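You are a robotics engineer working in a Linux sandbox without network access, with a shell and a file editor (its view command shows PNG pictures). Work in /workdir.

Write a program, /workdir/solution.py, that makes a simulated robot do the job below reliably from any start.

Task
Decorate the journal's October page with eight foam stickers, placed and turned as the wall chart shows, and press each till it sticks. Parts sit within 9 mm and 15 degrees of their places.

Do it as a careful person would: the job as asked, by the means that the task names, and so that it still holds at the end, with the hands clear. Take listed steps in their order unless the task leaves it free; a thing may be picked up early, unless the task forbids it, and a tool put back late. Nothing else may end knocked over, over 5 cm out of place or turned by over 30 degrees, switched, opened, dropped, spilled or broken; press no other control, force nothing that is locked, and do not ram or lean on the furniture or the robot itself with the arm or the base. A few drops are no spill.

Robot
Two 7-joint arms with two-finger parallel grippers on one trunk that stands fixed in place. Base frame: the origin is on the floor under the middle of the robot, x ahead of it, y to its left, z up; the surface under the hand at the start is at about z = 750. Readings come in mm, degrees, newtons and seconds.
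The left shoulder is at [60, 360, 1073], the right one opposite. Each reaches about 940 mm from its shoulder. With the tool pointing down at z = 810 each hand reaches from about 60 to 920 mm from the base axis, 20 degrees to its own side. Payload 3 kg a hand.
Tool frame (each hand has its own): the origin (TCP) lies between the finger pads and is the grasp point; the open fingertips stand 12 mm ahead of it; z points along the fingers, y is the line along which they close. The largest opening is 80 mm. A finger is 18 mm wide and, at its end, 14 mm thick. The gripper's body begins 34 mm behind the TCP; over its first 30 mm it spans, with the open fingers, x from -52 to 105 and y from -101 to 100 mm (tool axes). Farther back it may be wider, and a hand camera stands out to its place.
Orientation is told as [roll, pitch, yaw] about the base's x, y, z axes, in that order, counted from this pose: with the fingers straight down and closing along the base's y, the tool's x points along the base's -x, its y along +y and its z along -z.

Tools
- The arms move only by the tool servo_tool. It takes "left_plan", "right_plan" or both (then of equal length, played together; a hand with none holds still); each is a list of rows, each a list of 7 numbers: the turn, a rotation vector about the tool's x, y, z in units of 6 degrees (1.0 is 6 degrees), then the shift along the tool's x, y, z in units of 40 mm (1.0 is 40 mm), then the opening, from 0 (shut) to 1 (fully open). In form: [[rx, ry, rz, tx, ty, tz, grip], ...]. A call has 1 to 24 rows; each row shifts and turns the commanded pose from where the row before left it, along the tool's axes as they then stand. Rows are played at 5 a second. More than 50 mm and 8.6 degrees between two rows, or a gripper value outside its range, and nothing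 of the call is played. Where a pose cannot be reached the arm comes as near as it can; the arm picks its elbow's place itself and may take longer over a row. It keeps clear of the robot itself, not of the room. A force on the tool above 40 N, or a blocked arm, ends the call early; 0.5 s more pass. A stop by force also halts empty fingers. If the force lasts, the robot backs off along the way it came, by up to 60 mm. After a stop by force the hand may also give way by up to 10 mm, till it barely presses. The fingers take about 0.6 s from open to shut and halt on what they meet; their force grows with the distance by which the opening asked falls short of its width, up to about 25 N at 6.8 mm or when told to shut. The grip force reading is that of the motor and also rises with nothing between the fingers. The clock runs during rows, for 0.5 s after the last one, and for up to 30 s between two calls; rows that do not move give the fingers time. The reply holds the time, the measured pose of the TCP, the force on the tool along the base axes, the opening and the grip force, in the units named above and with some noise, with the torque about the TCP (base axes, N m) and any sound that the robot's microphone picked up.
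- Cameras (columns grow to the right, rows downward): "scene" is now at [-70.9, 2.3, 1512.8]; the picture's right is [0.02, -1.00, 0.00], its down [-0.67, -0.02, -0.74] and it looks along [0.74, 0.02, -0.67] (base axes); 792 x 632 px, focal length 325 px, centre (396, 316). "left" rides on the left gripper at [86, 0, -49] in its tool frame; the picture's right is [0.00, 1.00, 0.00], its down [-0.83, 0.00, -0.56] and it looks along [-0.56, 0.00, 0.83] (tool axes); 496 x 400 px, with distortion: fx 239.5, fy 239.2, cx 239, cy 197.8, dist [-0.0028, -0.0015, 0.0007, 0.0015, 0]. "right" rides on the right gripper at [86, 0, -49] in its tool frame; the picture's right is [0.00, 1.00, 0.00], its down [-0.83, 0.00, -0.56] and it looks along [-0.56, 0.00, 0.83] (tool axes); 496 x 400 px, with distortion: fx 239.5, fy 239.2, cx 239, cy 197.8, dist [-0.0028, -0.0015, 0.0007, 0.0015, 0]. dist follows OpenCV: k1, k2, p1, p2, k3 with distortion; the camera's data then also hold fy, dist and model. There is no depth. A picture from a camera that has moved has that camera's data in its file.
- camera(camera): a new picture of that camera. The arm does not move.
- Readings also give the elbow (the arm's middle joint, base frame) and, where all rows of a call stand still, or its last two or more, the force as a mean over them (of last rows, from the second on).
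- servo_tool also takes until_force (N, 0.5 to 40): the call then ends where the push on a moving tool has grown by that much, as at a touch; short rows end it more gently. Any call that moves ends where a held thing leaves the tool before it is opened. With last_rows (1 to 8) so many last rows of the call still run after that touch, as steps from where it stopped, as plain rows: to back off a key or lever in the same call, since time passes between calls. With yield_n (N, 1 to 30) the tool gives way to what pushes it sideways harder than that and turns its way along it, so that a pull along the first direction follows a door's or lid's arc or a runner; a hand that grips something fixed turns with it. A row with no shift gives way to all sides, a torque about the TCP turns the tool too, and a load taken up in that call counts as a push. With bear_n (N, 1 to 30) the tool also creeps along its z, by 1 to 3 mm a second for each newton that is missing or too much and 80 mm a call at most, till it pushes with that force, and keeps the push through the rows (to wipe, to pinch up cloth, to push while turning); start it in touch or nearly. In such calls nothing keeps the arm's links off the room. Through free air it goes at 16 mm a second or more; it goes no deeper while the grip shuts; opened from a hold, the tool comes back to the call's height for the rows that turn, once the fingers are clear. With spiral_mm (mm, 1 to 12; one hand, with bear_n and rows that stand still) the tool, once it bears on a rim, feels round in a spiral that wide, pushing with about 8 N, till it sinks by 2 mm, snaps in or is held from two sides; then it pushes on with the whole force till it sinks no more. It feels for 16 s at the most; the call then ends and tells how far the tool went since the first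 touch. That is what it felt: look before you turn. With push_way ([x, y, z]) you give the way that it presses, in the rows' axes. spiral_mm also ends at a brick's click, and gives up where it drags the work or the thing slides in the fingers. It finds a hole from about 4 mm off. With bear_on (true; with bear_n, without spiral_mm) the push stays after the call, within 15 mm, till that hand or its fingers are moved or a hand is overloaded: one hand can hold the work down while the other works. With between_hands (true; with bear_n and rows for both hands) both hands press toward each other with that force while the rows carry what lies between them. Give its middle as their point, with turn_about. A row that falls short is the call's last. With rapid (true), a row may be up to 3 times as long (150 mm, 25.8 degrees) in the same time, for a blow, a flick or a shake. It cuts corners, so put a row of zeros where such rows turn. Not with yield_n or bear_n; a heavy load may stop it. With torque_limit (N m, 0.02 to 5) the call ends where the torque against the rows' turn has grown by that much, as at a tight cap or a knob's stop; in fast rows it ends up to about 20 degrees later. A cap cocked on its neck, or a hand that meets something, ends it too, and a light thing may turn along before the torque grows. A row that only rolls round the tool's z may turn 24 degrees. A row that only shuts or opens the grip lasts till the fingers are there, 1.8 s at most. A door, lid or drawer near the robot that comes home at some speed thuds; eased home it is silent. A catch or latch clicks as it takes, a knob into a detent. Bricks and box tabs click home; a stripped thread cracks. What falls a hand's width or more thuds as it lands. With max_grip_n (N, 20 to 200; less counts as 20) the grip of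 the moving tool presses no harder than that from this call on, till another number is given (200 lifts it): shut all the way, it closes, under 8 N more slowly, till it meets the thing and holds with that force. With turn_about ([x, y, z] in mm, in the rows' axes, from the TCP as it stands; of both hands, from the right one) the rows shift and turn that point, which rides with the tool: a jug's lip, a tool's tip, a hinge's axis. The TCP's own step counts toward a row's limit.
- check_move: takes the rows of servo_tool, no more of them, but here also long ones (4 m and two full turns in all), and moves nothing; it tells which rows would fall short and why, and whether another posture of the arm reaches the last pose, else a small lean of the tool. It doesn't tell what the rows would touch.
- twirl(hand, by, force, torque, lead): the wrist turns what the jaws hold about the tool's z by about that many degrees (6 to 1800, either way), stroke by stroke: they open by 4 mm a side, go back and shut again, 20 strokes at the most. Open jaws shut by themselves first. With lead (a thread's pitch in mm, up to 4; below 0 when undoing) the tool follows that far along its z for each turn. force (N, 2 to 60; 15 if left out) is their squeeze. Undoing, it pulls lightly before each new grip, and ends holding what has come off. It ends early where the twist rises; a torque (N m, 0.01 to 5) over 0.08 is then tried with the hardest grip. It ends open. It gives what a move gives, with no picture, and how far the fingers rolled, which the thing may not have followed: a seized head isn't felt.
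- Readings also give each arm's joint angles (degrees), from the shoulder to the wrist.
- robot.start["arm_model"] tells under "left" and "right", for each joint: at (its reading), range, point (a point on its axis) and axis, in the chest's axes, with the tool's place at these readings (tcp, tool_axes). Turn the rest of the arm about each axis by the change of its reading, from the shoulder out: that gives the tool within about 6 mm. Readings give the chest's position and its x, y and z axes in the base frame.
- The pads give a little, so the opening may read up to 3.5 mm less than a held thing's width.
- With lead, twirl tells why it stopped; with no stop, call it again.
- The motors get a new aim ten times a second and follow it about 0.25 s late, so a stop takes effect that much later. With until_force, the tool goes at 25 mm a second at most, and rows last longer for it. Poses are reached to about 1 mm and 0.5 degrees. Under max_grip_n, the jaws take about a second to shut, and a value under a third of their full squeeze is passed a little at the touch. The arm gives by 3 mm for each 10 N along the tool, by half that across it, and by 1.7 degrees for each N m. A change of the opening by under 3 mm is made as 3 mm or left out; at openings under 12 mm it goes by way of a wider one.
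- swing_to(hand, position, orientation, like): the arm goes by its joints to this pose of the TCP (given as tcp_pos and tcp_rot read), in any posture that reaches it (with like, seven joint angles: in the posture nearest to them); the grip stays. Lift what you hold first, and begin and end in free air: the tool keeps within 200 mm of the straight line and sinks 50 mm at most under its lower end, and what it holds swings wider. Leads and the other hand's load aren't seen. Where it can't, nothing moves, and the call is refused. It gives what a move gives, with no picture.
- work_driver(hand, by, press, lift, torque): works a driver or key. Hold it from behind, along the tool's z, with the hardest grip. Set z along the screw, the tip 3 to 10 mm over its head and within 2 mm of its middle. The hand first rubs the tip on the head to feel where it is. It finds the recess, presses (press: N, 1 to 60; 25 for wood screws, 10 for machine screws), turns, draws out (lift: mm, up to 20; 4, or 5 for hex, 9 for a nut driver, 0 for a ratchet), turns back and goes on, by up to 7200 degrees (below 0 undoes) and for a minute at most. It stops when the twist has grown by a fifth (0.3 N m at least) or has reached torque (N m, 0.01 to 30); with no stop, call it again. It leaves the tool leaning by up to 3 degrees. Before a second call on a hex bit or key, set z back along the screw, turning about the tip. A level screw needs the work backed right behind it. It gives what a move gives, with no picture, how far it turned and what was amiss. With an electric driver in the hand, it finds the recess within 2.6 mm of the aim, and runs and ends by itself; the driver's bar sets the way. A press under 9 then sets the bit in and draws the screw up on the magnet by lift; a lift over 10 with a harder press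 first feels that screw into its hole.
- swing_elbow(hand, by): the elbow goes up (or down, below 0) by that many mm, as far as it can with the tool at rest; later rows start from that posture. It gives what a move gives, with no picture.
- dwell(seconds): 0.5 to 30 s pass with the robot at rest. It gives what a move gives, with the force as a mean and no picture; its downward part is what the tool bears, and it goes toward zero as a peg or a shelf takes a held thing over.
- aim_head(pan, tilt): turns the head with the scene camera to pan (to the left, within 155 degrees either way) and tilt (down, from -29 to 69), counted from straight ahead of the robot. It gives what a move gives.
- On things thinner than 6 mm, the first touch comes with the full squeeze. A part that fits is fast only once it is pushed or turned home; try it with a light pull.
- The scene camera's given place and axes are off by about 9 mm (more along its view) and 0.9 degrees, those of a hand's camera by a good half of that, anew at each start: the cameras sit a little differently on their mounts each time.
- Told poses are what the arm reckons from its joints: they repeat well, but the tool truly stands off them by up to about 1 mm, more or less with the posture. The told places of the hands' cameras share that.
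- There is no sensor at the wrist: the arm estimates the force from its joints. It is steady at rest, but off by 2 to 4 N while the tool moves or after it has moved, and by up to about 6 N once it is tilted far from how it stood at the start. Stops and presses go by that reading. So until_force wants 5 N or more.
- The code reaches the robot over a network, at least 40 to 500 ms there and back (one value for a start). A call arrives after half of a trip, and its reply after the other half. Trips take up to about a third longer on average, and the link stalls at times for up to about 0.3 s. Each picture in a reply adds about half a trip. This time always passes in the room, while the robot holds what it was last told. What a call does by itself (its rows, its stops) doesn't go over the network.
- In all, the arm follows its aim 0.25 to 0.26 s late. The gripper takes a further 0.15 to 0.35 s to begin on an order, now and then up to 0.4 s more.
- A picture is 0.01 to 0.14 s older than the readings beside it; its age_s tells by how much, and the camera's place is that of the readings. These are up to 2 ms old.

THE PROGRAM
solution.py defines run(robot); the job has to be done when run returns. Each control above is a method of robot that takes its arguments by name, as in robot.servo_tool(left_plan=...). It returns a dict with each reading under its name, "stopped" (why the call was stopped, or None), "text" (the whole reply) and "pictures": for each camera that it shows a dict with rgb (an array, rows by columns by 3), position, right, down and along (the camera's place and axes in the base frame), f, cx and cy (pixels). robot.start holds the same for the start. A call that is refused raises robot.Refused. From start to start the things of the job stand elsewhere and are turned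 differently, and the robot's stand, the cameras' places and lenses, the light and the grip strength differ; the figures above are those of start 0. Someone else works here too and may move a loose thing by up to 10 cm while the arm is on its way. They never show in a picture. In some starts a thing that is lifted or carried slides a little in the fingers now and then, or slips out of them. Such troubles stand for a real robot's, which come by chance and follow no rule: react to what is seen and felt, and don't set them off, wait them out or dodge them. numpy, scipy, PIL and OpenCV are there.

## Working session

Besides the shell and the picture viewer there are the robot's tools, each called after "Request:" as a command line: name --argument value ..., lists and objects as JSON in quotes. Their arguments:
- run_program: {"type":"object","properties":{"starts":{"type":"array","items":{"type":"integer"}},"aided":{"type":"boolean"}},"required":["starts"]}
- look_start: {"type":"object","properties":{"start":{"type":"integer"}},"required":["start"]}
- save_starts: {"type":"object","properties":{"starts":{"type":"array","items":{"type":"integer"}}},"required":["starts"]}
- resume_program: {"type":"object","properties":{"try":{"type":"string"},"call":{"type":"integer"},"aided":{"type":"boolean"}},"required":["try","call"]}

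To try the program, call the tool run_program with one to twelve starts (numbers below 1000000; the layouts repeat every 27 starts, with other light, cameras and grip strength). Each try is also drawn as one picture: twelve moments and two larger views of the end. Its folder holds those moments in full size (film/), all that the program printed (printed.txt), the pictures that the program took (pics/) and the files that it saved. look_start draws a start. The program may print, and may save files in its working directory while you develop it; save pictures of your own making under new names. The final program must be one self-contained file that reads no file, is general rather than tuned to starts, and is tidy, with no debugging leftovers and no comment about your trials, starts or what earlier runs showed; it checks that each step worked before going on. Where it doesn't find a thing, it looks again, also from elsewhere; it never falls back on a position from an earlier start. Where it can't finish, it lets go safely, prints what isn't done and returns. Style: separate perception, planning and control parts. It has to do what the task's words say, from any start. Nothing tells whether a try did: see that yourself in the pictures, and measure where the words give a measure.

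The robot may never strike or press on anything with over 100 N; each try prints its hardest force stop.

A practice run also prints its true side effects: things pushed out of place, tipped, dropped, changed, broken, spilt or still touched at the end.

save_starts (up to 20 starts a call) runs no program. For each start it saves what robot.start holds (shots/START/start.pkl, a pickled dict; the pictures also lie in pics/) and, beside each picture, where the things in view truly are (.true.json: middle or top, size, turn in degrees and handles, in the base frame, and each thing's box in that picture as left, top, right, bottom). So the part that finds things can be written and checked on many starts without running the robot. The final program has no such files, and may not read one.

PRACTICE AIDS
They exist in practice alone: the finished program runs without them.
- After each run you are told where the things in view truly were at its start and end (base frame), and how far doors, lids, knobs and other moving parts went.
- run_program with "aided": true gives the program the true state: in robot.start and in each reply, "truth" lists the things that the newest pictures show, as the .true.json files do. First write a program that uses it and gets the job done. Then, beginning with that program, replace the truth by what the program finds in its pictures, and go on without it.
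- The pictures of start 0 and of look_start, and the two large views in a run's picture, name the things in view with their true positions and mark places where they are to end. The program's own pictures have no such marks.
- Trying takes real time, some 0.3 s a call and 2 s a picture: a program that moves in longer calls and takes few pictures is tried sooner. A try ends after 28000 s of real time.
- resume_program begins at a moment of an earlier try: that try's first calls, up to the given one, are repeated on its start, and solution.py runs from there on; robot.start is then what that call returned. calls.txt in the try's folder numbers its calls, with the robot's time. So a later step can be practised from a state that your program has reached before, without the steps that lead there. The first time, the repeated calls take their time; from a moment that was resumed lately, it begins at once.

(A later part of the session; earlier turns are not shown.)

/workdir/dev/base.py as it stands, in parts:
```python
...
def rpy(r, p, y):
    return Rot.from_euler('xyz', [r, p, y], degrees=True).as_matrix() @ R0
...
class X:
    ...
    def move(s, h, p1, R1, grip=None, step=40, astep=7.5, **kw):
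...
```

Request:
run_program --starts '[0]' --aided true

```text
start 0: the program ran to its end; ended at 23 s after 17 calls; force stops 0; side effects: none; picture: runs/004_start0/film.png
truly, at the start (base frame, mm): foam ice cream sticker middle [848.0, -97.0, 780.0], turned -99.0 degrees; foam donut sticker middle [730.0, -22.0, 780.0], turned -99.0 degrees; foam ice lolly sticker middle [789.0, -31.0, 780.0], turned -99.0 degrees; foam macaron sticker middle [856.0, -41.0, 780.0], turned -99.0 degrees; foam cupcake sticker middle [713.0, -133.0, 780.0], turned -99.0 degrees; foam cheesecake sticker middle [781.0, -86.0, 780.0], turned -99.0 degrees; foam chocolate cake sticker middle [772.0, -142.0, 780.0], turned -99.0 degrees; foam strawberry sticker middle [721.0, -78.0, 780.0], turned -99.0 degrees; thermal printer design dial middle [629.0, -252.0, 807.0], turned to -0.0 degrees (shut -45.0, open 45.0); print key middle [627.0, -280.0, 802.0], slid to -0.0 (shut 0.0, open 2.0); thermal printer power switch middle [625.0, -299.0, 805.0], slid to 0.0 (shut 0.0, open 10.0); thermal printer lid middle [699.0, -280.0, 805.0], turned to -0.0 degrees (shut 0.0, open 105.0); thermal printer middle [642.0, -280.0, 778.0], turned -90.0 degrees; magenta gel pen cap middle [658.0, 103.0, 885.0], turned 67.0 degrees; pink highlighter cap middle [675.0, 135.0, 866.0], turned 77.0 degrees; grey fineliner cap middle [704.0, 147.0, 879.0], turned 170.0 degrees
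truly, at the end (base frame, mm): foam ice cream sticker middle [848.0, -97.0, 780.0], turned -99.0 degrees; foam donut sticker middle [730.0, -22.0, 780.0], turned -99.0 degrees; foam ice lolly sticker middle [789.0, -31.0, 780.0], turned -99.0 degrees; foam macaron sticker middle [856.0, -41.0, 780.0], turned -99.0 degrees; foam cupcake sticker middle [713.0, -133.0, 780.0], turned -99.0 degrees; foam cheesecake sticker middle [781.0, -86.0, 780.0], turned -99.0 degrees; foam chocolate cake sticker middle [772.0, -142.0, 780.0], turned -99.0 degrees; foam strawberry sticker middle [721.0, -78.0, 780.0], turned -99.0 degrees; thermal printer design dial middle [629.0, -252.0, 807.0], turned to -0.0 degrees (shut -45.0, open 45.0); print key middle [627.0, -280.0, 802.0], slid to -0.0 (shut 0.0, open 2.0); thermal printer power switch middle [625.0, -299.0, 805.0], slid to 0.0 (shut 0.0, open 10.0); thermal printer lid middle [699.0, -280.0, 805.0], turned to -0.0 degrees (shut 0.0, open 105.0); coral sunburst sticker middle [519.0, 355.0, 766.0], turned -90.0 degrees; slim teal star sticker middle [540.0, 342.0, 766.0], turned -90.0 degrees; striped planet sticker middle [521.0, 329.0, 766.0], turned -90.0 degrees; thermal printer middle [642.0, -280.0, 778.0], turned -90.0 degrees
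truly, parts that move: thermal printer design dial turns from -45 (shut) to 45 (open) degrees: -0 at the start, -0 to -0 on the way, -0 at the end; print key slides from 0 (shut) to 2 (open) mm: -0 at the start, -0 to -0 on the way, -0 at the end; thermal printer power switch slides from 0 (shut) to 10 (open) mm: 0 at the start, 0 to 0 on the way, 0 at the end; thermal printer lid turns from 0 (shut) to 105 (open) degrees: -0 at the start, -0 to -0 on the way, -0 at the end; october page turns from 0 (shut) to 178 (open) degrees: -0 at the start, -0 to -0 on the way, -0 at the end
8.0, 782.0]}, {'name': 'foam cupcake sticker', 'centre': [713.0, -133.0, 780.0], 'size': [26.0, 30.0, 4.0], 'yaw': -99.0, 'tilt': 0, 'foot_top_z': [778.0, 782.0]}, {'name': 'foam cheesecake sticker', 'centre': [781.0, -86.0, 780.0], 'size': [28.0, 28.0, 4.0], 'yaw': -99.0, 'tilt': 0, 'foot_top_z': [778.0, 782.0]}, {'name': 'foam chocolate cake sticker', 'centre': [772.0, -142.0, 780.0], 'size': [31.0, 24.0, 4.0], 'yaw': -99.0, 'tilt': 0, 'foot_top_z': [778.0, 782.0]}, {'name': 'foam strawberry sticker', 'centre': [721.0, -78.0, 780.0], 'size': [24.0, 30.0, 4.0], 'yaw': -99.0, 'tilt': 0, 'foot_top_z': [778.0, 782.0]}, {'name': 'sticker rack', 'centre': [785.0, -87.0, 764.0], 'size': [170.0, 170.0, 28.0], 'yaw': -99.0, 'tilt': 0, 'foot_top_z': [750.0, 778.0]}, {'name': 'foam tart sticker', 'centre': [840.0, -152.0, 780.0], 'size': [30.0, 14.0, 4.0], 'yaw': -99.0, 'tilt': 0, 'foot_top_z': [778.0, 782.0]}, {'name': 'thermal printer lid', 'centre': [699.0, -280.0, 805.0], 'handles': [[666.0, -280.0, 806.0]], 'moves': 'turns', 'axis': [0.0, 1.0, 0.0], 'pivot': [728.0, -280.0, 803.0], 'now': -0.0, 'shut_open': [0.0, 105.0]}, {'name': 'thermal printer design dial', 'centre': [629.0, -252.0, 807.0], 'handles':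 [[629.0, -252.0, 808.0]], 'moves': 'turns', 'axis': [0.0, 0.0, -1.0], 'pivot': [629.0, -252.0, 802.0], 'now': -0.0, 'shut_open': [-45.0, 45.0]}, {'name': 'blue fineliner cap', 'centre': [693.0, 68.0, 879.0], 'size': [13.0, 11.0, 32.0], 'yaw': 82.0, 'tilt': 10, 'foot_top_z': [863.0, 896.0]}, {'name': 'blue fineliner', 'centre': [694.0, 77.0, 824.0], 'size': [10.0, 10.0, 132.0], 'yaw': 82.0, 'tilt': 10, 'foot_top_z': [758.0, 890.0]}, {'name': 'lilac highlighter cap', 'centre': [724.0, 85.0, 866.0], 'size': [19.0, 17.0, 32.0], 'yaw': 78.0, 'tilt': 10, 'foot_top_z': [848.0, 884.0]}, {'name': 'thermal printer', 'centre': [642.0, -280.0, 778.0], 'size': [104.0, 172.0, 57.0], 'yaw': -90.0, 'tilt': 0, 'foot_top_z': [750.0, 807.0]}], 'pictures': {}}
right move [ 700 -110  960] [0. 0. 0.] 0.7 -> 19.7 [700.4, -110.1, 959.6] [0.1, 0.2, 0.0] F [1.4, 0.2, 0.8] w 80.0 0.1 q [15.6, 30.6, 6.9, 92.0, -3.9, 57.8, 23.7] None []
right move [ 640 -110  810] [  0. -30.   0.] 0.9 -> 21.4 [640.2, -110.0, 810.7] [-0.2, -30.1, 0.0] F [-0.8, 0.6, 0.9] w 80.0 0.1 q [48.3, 38.1, -28.3, 122.7, -31.5, -4.9, 61.5] None []
right move [ 600 -200 1000] [0. 0. 0.] 0.9 -> 23.2 [599.8, -200.6, 999.4] [0.1, 0.0, 0.1] F [0.4, -0.7, -0.2] w 80.0 0.1 q [9.7, 7.1, 6.9, 120.7, -1.0, 52.2, 17.0] None []
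```

```bash
cd /workdir && ls -R runs/004_start0 | head -80 && cut -c1-420 runs/004_start0/printed.txt && cat runs/004_start0/calls.txt
```

```text
runs/004_start0:
calls.txt
film
film.png
pics
printed.txt
solution.py

runs/004_start0/film:
00_0s.png
01_6s.png
02_6s.png
03_12s.png
04_12s.png
05_12s.png
06_12s.png
07_17s.png
08_17s.png
09_23s.png
10_23s.png
11_23s.png

runs/004_start0/pics:
000_left.json
000_left.png
000_right.json
000_right.png
000_scene.json
000_scene.png
010_scene.json
010_scene.png
left move [ 700  180 1050] [  0. -56.   0.] 1.2 -> 2.2 [700.3, 180.2, 1050.3] [0.1, -56.0, 0.2] F [-6.4, -1.7, -2.0] w 80.0 0.1 q [11.0, 11.7, 0.7, 116.0, -107.2, 10.5, 114.0] None []
t: 2.2
left_tcp_pos: [700.3, 180.2, 1050.3]
left_tcp_rot: [0.1, -56.0, 0.2]
left_wrist_force: [-6.4, -1.7, -2.0]
left_torque: [0.04, -0.84, 0.31]
left_grip_width: 80.0
left_grasp_force: 0.1
left_joint angles: [11.0, 11.7, 0.7, 116.0, -107.2, 10.5, 114.0]
left_elbow: [201.8, 331.0, 1366.0]
right_tcp_pos: [614.0, -237.9, 1014.7]
right_tcp_rot: [0.0, 0.0, 0.0]
right_wrist_force: [0.4, 0.9, 0.6]
right_torque: [0.13, 0.02, 0.01]
right_grip_width: 80.0
right_grasp_force: 0.0
right_joint angles: [7.4, 6.7, 5.1, 118.8, -0.7, 54.5, 12.9]
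right_elbow: [177.0, -337.0, 1376.9]
left joints allow a turn about the tool's z of: [360.0, 0.0]
chest position: [-0.1, 0.2, 1072.9]
chest axes: [[1.0, 0.0, 0.0001], [0.0, 1.0, -0.0001], [-0.0001, 0.0001, 1.0]]
head pan, tilt: [1.4, 42.0]
left move [ 800  180 1030] [  0. -56.   0.] 0.6 -> 3.4 [799.1, 179.7, 1030.3] [0.2, -55.7, -0.4] F [-4.7, -0.3, -2.5] w 80.0 0.1 q [11.2, 28.4, -2.5, 96.8, -93.3, 6.7, 99.2] None []
left move [ 870  180 1000] [  0. -56.   0.] 0.6 -> 4.5 [870.2, 179.6, 1000.0] [-0.4, -56.3, 0.2] F [-4.3, -0.6, -2.0] w 80.0 0.0 q [8.0, 42.6, 0.3, 80.5, -81.9, 6.8, 86.3] None []
left move [ 700  180 1050] [  0. -56.   0.] 0.9 -> 6.1 [701.0, 180.5, 1050.0] [0.2, -56.0, 0.1] F [-2.6, -0.2, -3.0] w 80.0 0.0 q [15.7, 11.8, -4.4, 115.9, -107.4, 9.7, 114.9] None []
left move [620 230 980] [ 0. 20.  0.] 1.9 -> 8.8 [619.0, 229.5, 980.3] [0.1, 20.1, -0.1] F [3.1, 1.1, -0.7] w 80.0 0.0 q [-2.1, 22.0, 15.8, 100.7, -1.4, 77.8, 14.0] None []
left move [620 230 920] [ 0. 20.  0.] 0.5 -> 9.8 [620.0, 229.9, 919.2] [0.0, 20.0, -0.1] F [0.6, 1.7, 0.7] w 80.0 0.0 q [-1.6, 26.6, 15.0, 103.3, -2.4, 70.5, 14.2] None []
left move [ 500  400 1000] [0. 0. 0.] 0.9 -> 11.6 [500.0, 399.7, 999.6] [-0.3, -0.1, -0.1] F [0.8, -0.3, -1.5] w 80.0 0.1 q [-12.3, -12.8, 7.1, 144.2, 2.5, 48.4, -7.2] None []
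taken
right move [ 760 -100  950] [0. 0. 0.] 1.0 -> 13.4 [759.6, -100.4, 950.8] [-0.1, 0.1, 0.0] F [0.4, 1.4, 1.3] w 80.0 0.0 q [16.0, 43.4, 6.4, 71.9, -4.8, 65.1, 22.7] None []
right move [ 760 -100  870] [0. 0. 0.] 0.7 -> 14.7 [760.6, -100.2, 869.9] [0.0, 0.0, 0.0] F [-1.1, 0.2, 1.0] w 80.0 0.1 q [16.2, 49.2, 5.8, 74.1, -5.2, 57.0, 22.9] None []
right move [ 760 -110  830] [0. 0. 0.] 0.5 -> 15.7 [760.4, -110.9, 830.4] [0.0, 0.0, -0.1] F [0.3, 1.1, 1.0] w 80.0 0.1 q [15.6, 52.0, 5.5, 75.2, -5.4, 53.0, 22.3] None []
right move [ 760 -110  830] [0. 0. 0.] 0.7 -> 17.1 [759.6, -108.7, 830.1] [0.1, -0.5, 0.0] F [-1.8, 0.7, 1.2] w 0.0 19.9 q [15.8, 51.8, 5.4, 75.9, -5.5, 52.2, 22.6] None []
right move [ 760 -110  830] [0. 0. 0.] 1.0 -> 18.3 [760.4, -110.3, 829.7] [0.0, 0.1, 0.0] F [-0.4, -0.1, 1.4] w 31.9 0.1 q [15.6, 52.1, 5.5, 75.1, -5.4, 53.1, 22.3] None []
{'stopped': None, 'text': 'right hand would fall short: row 2, 3, 4 (row 2: the arm is stretched; short by 6.0 mm and 0.0 degrees; no clear posture reaches the last pose from here)', 'right hand would fall short': 'row 2, 3, 4 (row 2: the arm is stretched; short by 6.0 mm and 0.0 degrees; no clear posture reaches the last pose from here)', 'truth': [{'name': 'foam ice cream sticker', 'centre': [848.0, -97.0, 780.0], 
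right move [ 700 -110  960] [0. 0. 0.] 0.7 -> 19.7 [700.4, -110.1, 959.6] [0.1, 0.2, 0.0] F [1.4, 0.2, 0.8] w 80.0 0.1 q [15.6, 30.6, 6.9, 92.0, -3.9, 57.8, 23.7] None []
right move [ 640 -110  810] [  0. -30.   0.] 0.9 -> 21.4 [640.2, -110.0, 810.7] [-0.2, -30.1, 0.0] F [-0.8, 0.6, 0.9] w 80.0 0.1 q [48.3, 38.1, -28.3, 122.7, -31.5, -4.9, 61.5] None []
right move [ 600 -200 1000] [0. 0. 0.] 0.9 -> 23.2 [599.8, -200.6, 999.4] [0.1, 0.0, 0.1] F [0.4, -0.7, -0.2] w 80.0 0.1 q [9.7, 7.1, 6.9, 120.7, -1.0, 52.2, 17.0] None []
1 2.2 s servo_tool
2 3.4 s servo_tool
3 4.5 s servo_tool
4 6.1 s servo_tool
5 8.8 s servo_tool
6 9.8 s servo_tool
7 11.6 s servo_tool
8 11.6 s camera
9 13.4 s servo_tool
10 14.7 s servo_tool
11 15.7 s servo_tool
12 17.1 s servo_tool
13 18.3 s servo_tool
14 18.4 s check_move
15 19.7 s servo_tool
16 21.4 s servo_tool
17 23.2 s servo_tool
```

View /workdir/runs/004_start0/film.png

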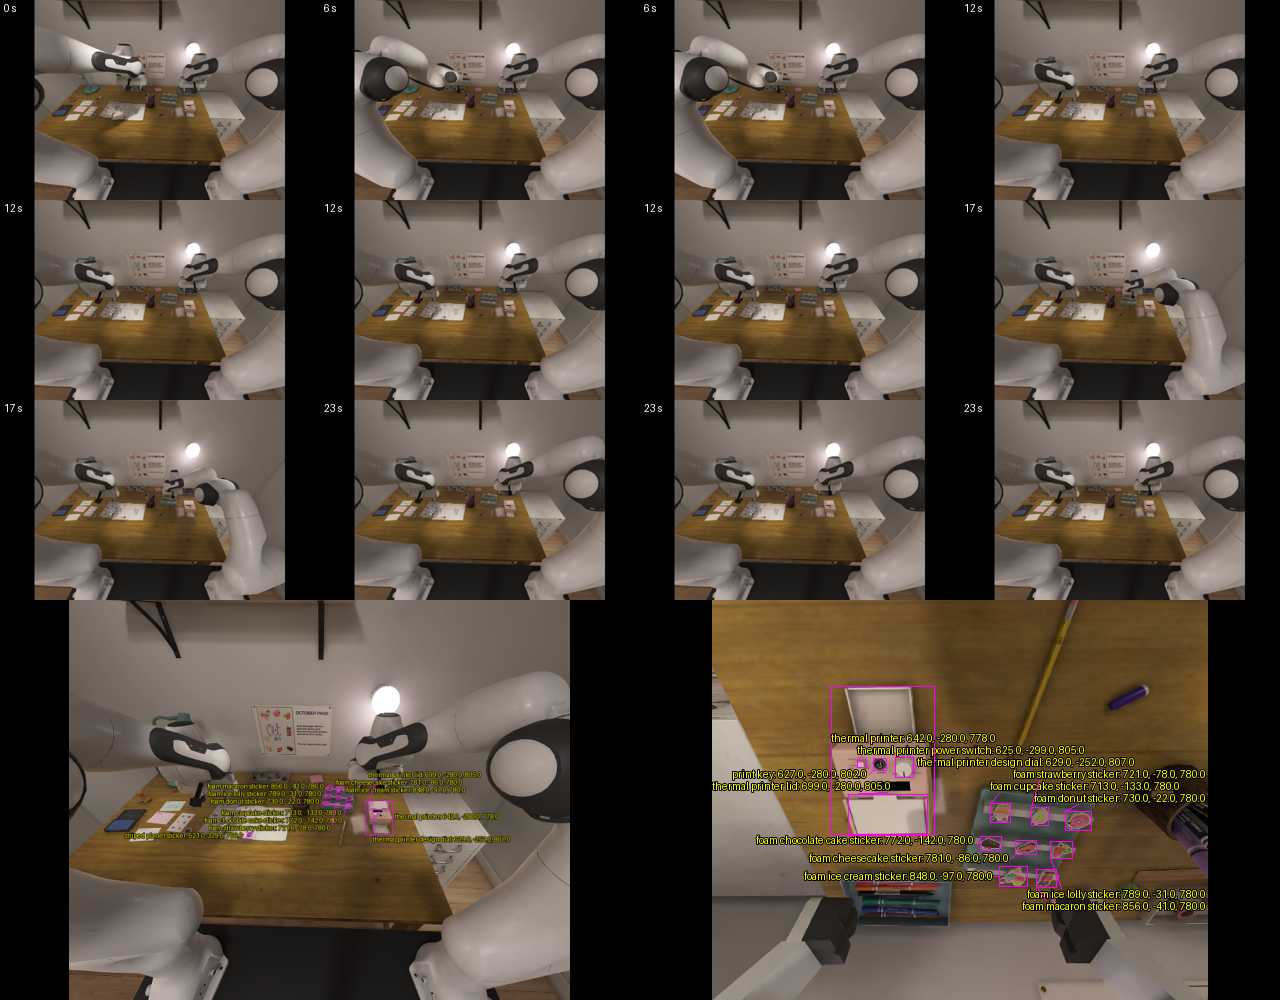

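```bash
cd /workdir && cat >> dev/base.py <<'EOF'
    def snap(s, c, name):
        r = s.r.camera(camera=c)
        p = dict(r['pictures'][c]); p['truth'] = r.get('truth'); p['last'] = {k: v for k, v in s.last.items() if k != 'pictures'}
        pickle.dump(p, open(name + '.pkl', 'wb'))
        return p
EOF
cat > dev/e1.py <<'EOF'
def run(robot):
    x = X(robot)
    x.move('left', [800, 180, 1030], rpy(0, -56, 0)); x.snap('left', 'chart1')
    x.move('left', [890, 240, 930], rpy(0, -56, 0)); x.snap('left', 'chart2')
    x.move('left', [700, 180, 1050], rpy(0, -56, 0))
    x.move('left', [620, 230, 980], rpy(0, 20, 0)); x.snap('left', 'page1')
    x.move('left', [600, 240, 860], rpy(0, 10, 0)); x.snap('left', 'page2')
    x.move('left', [600, 240, 1000], rpy(0, 0, 0))
    x.move('left', [500, 400, 1000], rpy(0, 0, 0))
    x.snap('scene', 'scene')
    x.move('right', [760, -100, 950], rpy(0, 0, 0)); x.snap('right', 'rack1')
    x.move('right', [760, -100, 870], rpy(0, 0, 0)); x.snap('right', 'rack2')
    x.move('right', [760, -110, 820], rpy(0, 0, 0)); x.snap('right', 'rack3')
    x.move('right', [760, -110, 820], rpy(0, 0, 0), grip=0); x.snap('right', 'rack4')
    x.move('right', [760, -110, 820], rpy(0, 0, 0), grip=0.4); x.snap('right', 'rack5')
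    x.move('right', [700, -110, 860], rpy(0, 0, 0), grip=1)
    x.move('right', [660, -90, 800], rpy(0, -35, 0), grip=1); x.snap('right', 'rack6')
    x.move('right', [600, -200, 1000], rpy(0, 0, 0), grip=1)
    # one hand seen by the other
    x.move('right', [480, -40, 950], rpy(0, 0, 0), grip=0.4)
    x.move('left', [480, 120, 930], rpy(0, -56, -90), grip=1); x.snap('left', 'hand1')
    x.move('right', [480, -40, 950], rpy(0, 0, 90), grip=0.4); x.snap('left', 'hand2')
EOF
sed -i "s/x.move('left', \[480, 120, 930\], rpy(0, -56, -90), grip=1)/x.move('left', [480, 160, 900], rpy(0, -56, -90), grip=1)/" dev/e1.py
cat dev/base.py dev/e1.py > solution.py
```

```text
(no output)
```

Request:
run_program --starts '[0]' --aided true

```text
start 0: the program ran to its end; ended at 35 s after 31 calls; force stops 0; side effects: none; picture: runs/005_start0/film.png
truly, at the start (base frame, mm): foam ice cream sticker middle [848.0, -97.0, 780.0], turned -99.0 degrees; foam donut sticker middle [730.0, -22.0, 780.0], turned -99.0 degrees; foam ice lolly sticker middle [789.0, -31.0, 780.0], turned -99.0 degrees; foam macaron sticker middle [856.0, -41.0, 780.0], turned -99.0 degrees; foam cupcake sticker middle [713.0, -133.0, 780.0], turned -99.0 degrees; foam cheesecake sticker middle [781.0, -86.0, 780.0], turned -99.0 degrees; foam chocolate cake sticker middle [772.0, -142.0, 780.0], turned -99.0 degrees; foam strawberry sticker middle [721.0, -78.0, 780.0], turned -99.0 degrees; thermal printer design dial middle [629.0, -252.0, 807.0], turned to -0.0 degrees (shut -45.0, open 45.0); print key middle [627.0, -280.0, 802.0], slid to -0.0 (shut 0.0, open 2.0); thermal printer power switch middle [625.0, -299.0, 805.0], slid to 0.0 (shut 0.0, open 10.0);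 thermal printer lid middle [699.0, -280.0, 805.0], turned to -0.0 degrees (shut 0.0, open 105.0); thermal printer middle [642.0, -280.0, 778.0], turned -90.0 degrees; magenta gel pen cap middle [658.0, 103.0, 885.0], turned 67.0 degrees; pink highlighter cap middle [675.0, 135.0, 866.0], turned 77.0 degrees; grey fineliner cap middle [704.0, 147.0, 879.0], turned 170.0 degrees
truly, at the end (base frame, mm): foam ice cream sticker middle [848.0, -97.0, 780.0], turned -99.0 degrees; foam donut sticker middle [730.0, -22.0, 780.0], turned -99.0 degrees; foam ice lolly sticker middle [789.0, -31.0, 780.0], turned -99.0 degrees; foam cupcake sticker middle [713.0, -133.0, 780.0], turned -99.0 degrees; foam cheesecake sticker middle [781.0, -86.0, 780.0], turned -99.0 degrees; foam chocolate cake sticker middle [772.0, -142.0, 780.0], turned -99.0 degrees; foam strawberry sticker middle [721.0, -78.0, 780.0], turned -99.0 degrees; magenta gel pen cap middle [658.0, 103.0, 885.0], turned 67.0 degrees; pink highlighter cap middle [675.0, 135.0, 866.0], turned 77.0 degrees; october page middle [605.0, 229.0, 757.0], turned to -0.0 degrees (shut 0.0, open 178.0); bullet journal middle [605.0, 230.0, 753.0], turned -90.0 degrees; black fineliner cap middle [669.0, 79.0, 879.0], turned 64.0 degrees; magenta gel pen middle [668.0, 104.0, 827.0], turned 67.0 degrees; purple pen cap middle [571.0, 0.0, 755.0], turned 29.0 degrees; pencil middle [560.0, -100.0, 754.0], turned -12.0 degrees; striped planet sticker middle [521.0, 329.0, 766.0], turned -90.0 degrees
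truly, parts that move: thermal printer design dial turns from -45 (shut) to 45 (open) degrees: -0 at the start, -0 to -0 on the way, -0 at the end; print key slides from 0 (shut) to 2 (open) mm: -0 at the start, -0 to -0 on the way, -0 at the end; thermal printer power switch slides from 0 (shut) to 10 (open) mm: 0 at the start, 0 to 0 on the way, 0 at the end; thermal printer lid turns from 0 (shut) to 105 (open) degrees: -0 at the start, -0 to -0 on the way, -0 at the end; october page turns from 0 (shut) to 178 (open) degrees: -0 at the start, -0 to -0 on the way, -0 at the end; tracker page turns from 0 (shut) to 124 (open) degrees: -0.3 at the start, -0.3 to -0.3 on the way, -0.3 at the end; tracker page fold turns from 0 (shut) to 60 (open) degrees: 0 at the start, 0 to 0 on the way, 0 at the end; tracker page fold turns from 0 (shut) to 60 (open) degrees: -0.6 at the start, -0.6 to -0.6 on the way, -0.6 at the end
0.0 0.1 q [23.2, 21.8, -13.1, 100.6, 8.6, 78.3, 6.7] None []
left move [600 240 860] [ 0. 10.  0.] 0.7 -> 10.2 [601.2, 240.9, 860.5] [0.4, 9.7, -0.1] F [0.2, 2.1, 1.0] w 80.0 0.1 q [23.9, 23.8, -12.1, 118.6, 8.8, 48.0, 5.8] None []
left move [ 600  240 1000] [0. 0. 0.] 0.8 -> 11.7 [599.8, 239.8, 999.0] [0.1, 0.2, 0.2] F [-0.7, 1.7, -1.3] w 80.0 0.1 q [25.9, 5.8, -13.5, 122.5, 1.7, 52.0, 11.6] None []
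left move [ 500  400 1000] [0. 0. 0.] 1.1 -> 13.3 [500.6, 400.2, 999.9] [-0.1, 0.0, 0.0] F [-0.1, 0.4, -0.8] w 80.0 0.0 q [19.4, -13.8, -24.5, 143.9, -7.3, 48.9, 0.4] None []
right move [ 760 -100  950] [0. 0. 0.] 0.9 -> 15.2 [759.4, -100.5, 950.1] [-0.1, 0.1, 0.0] F [0.5, 0.0, 1.5] w 80.0 0.0 q [16.0, 43.3, 6.3, 72.1, -4.8, 65.0, 22.7] None []
right move [ 760 -100  870] [0. 0. 0.] 0.6 -> 16.4 [760.8, -99.2, 870.4] [0.0, 0.0, 0.0] F [0.0, 1.7, 1.2] w 80.0 0.0 q [16.3, 49.3, 5.9, 73.9, -5.2, 57.0, 22.9] None []
right move [ 760 -110  820] [0. 0. 0.] 0.6 -> 17.4 [760.0, -110.2, 819.5] [0.1, 0.0, 0.0] F [0.0, 1.2, 0.5] w 80.0 0.1 q [15.7, 53.1, 5.4, 75.0, -5.4, 52.1, 22.3] None []
right move [ 760 -110  820] [0. 0. 0.] 0.7 -> 18.8 [759.8, -110.2, 819.9] [0.0, 0.0, 0.0] F [0.7, 0.0, -0.2] w 0.0 19.2 q [15.7, 53.0, 5.4, 75.1, -5.4, 52.1, 22.3] None []
right move [ 760 -110  820] [0. 0. 0.] 0.6 -> 20.1 [759.8, -110.2, 819.8] [0.0, 0.0, 0.0] F [0.6, 0.0, -0.1] w 31.9 0.0 q [15.7, 53.0, 5.4, 75.1, -5.4, 52.1, 22.3] None []
right move [ 700 -110  860] [0. 0. 0.] 0.9 -> 21.8 [700.6, -109.2, 859.5] [0.1, -0.1, 0.0] F [-0.9, -0.3, -0.3] w 80.0 0.0 q [16.1, 39.0, 6.1, 94.1, -5.2, 47.1, 24.4] None []
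right move [660 -90 800] [  0. -35.   0.] 0.9 -> 23.5 [660.4, -90.3, 800.2] [0.3, -35.0, -0.2] F [1.2, 2.0, 2.0] w 80.0 0.1 q [55.1, 45.5, -33.9, 118.6, -23.7, -9.6, 60.8] None []
right move [ 600 -200 1000] [0. 0. 0.] 0.9 -> 25.4 [599.3, -198.7, 1000.5] [-0.4, -0.2, 0.2] F [0.8, -0.3, -0.8] w 80.0 0.1 q [14.4, 7.0, 2.4, 120.6, -0.9, 52.3, 17.1] None []
right move [480 -40 950] [0. 0. 0.] 1.6 -> 27.9 [480.7, -40.7, 951.5] [0.0, 0.3, -0.1] F [-0.1, -0.6, 1.7] w 31.7 0.1 q [25.5, 6.2, 11.7, 130.0, -1.5, 44.1, 38.3] None []
left move [480 160 900] [  0. -56. -90.] 1.8 -> 31.2 [479.7, 159.2, 900.8] [0.5, -56.2, -90.8] F [-0.9, -1.4, -1.5] w 80.0 0.0 q [116.3, -26.4, -104.7, 146.2, 62.9, 34.2, -138.3] None []
right move [480 -40 950] [ 0.  0. 90.] 1.5 -> 34.5 [479.6, -39.4, 949.4] [-0.4, 0.2, 89.8] F [-0.7, 0.6, 0.7] w 31.7 0.1 q [20.2, 6.4, 17.3, 130.5, -3.3, 43.3, -49.9] None []
```

```bash
cd /workdir && ls runs/005_start0 runs/005_start0/pics | tr '\n' ' ' && cat > dev/mont.py <<'EOF'
import sys, pickle, cv2, numpy as np
def load(p):
    if p.endswith('.pkl'): return cv2.cvtColor(pickle.load(open(p,'rb'))['rgb'], cv2.COLOR_RGB2BGR)
    return cv2.imread(p)
out, cols, sc = sys.argv[1], int(sys.argv[2]), float(sys.argv[3])
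ims=[]
for p in sys.argv[4:]:
    im=load(p)
    if im.shape[:2]==(400,496): im=im[::-1,::-1]
    im=cv2.resize(im,None,fx=sc,fy=sc,interpolation=cv2.INTER_CUBIC if sc>=1 else cv2.INTER_AREA)
    cv2.putText(im,p.split('/')[-1],(4,14),0,0.45,(0,255,255),1)
    ims.append(im)
H=max(i.shape[0] for i in ims); W=max(i.shape[1] for i in ims)
rows=(len(ims)+cols-1)//cols
g=np.zeros((rows*H,cols*W,3),np.uint8)
for k,i in enumerate(ims): g[k//cols*H:k//cols*H+i.shape[0],k%cols*W:k%cols*W+i.shape[1]]=i
cv2.imwrite(out,g)
EOF
R=runs/005_start0; python3 dev/mont.py view/a.png 2 1.8 $R/chart1.pkl $R/chart2.pkl $R/page1.pkl $R/page2.pkl;  python3 dev/mont.py view/b.png 2 1.8 $R/rack1.pkl $R/rack2.pkl $R/rack3.pkl $R/rack6.pkl; python3 dev/mont.py view/c.png 2 1.6 $R/rack4.pkl $R/rack5.pkl $R/hand1.pkl $R/hand2.pkl
```

```text
runs/005_start0: calls.txt chart1.pkl chart2.pkl film film.png hand1.pkl hand2.pkl page1.pkl page2.pkl pics printed.txt rack1.pkl rack2.pkl rack3.pkl rack4.pkl rack5.pkl rack6.pkl scene.pkl solution.py  runs/005_start0/pics: 000_left.json 000_left.png 000_right.json 000_right.png 000_scene.json 000_scene.png 002_left.json 002_left.png 004_left.json 004_left.png 008_left.json 008_left.png 010_left.json 010_left.png 014_scene.json 014_scene.png 016_right.json 016_right.png 018_right.json 018_right.png 020_right.json 020_right.png 023_right.json 023_right.png 025_right.json 025_right.png 028_right.json 028_right.png 034_left.json 034_left.png 036_left.json 036_left.png 
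```

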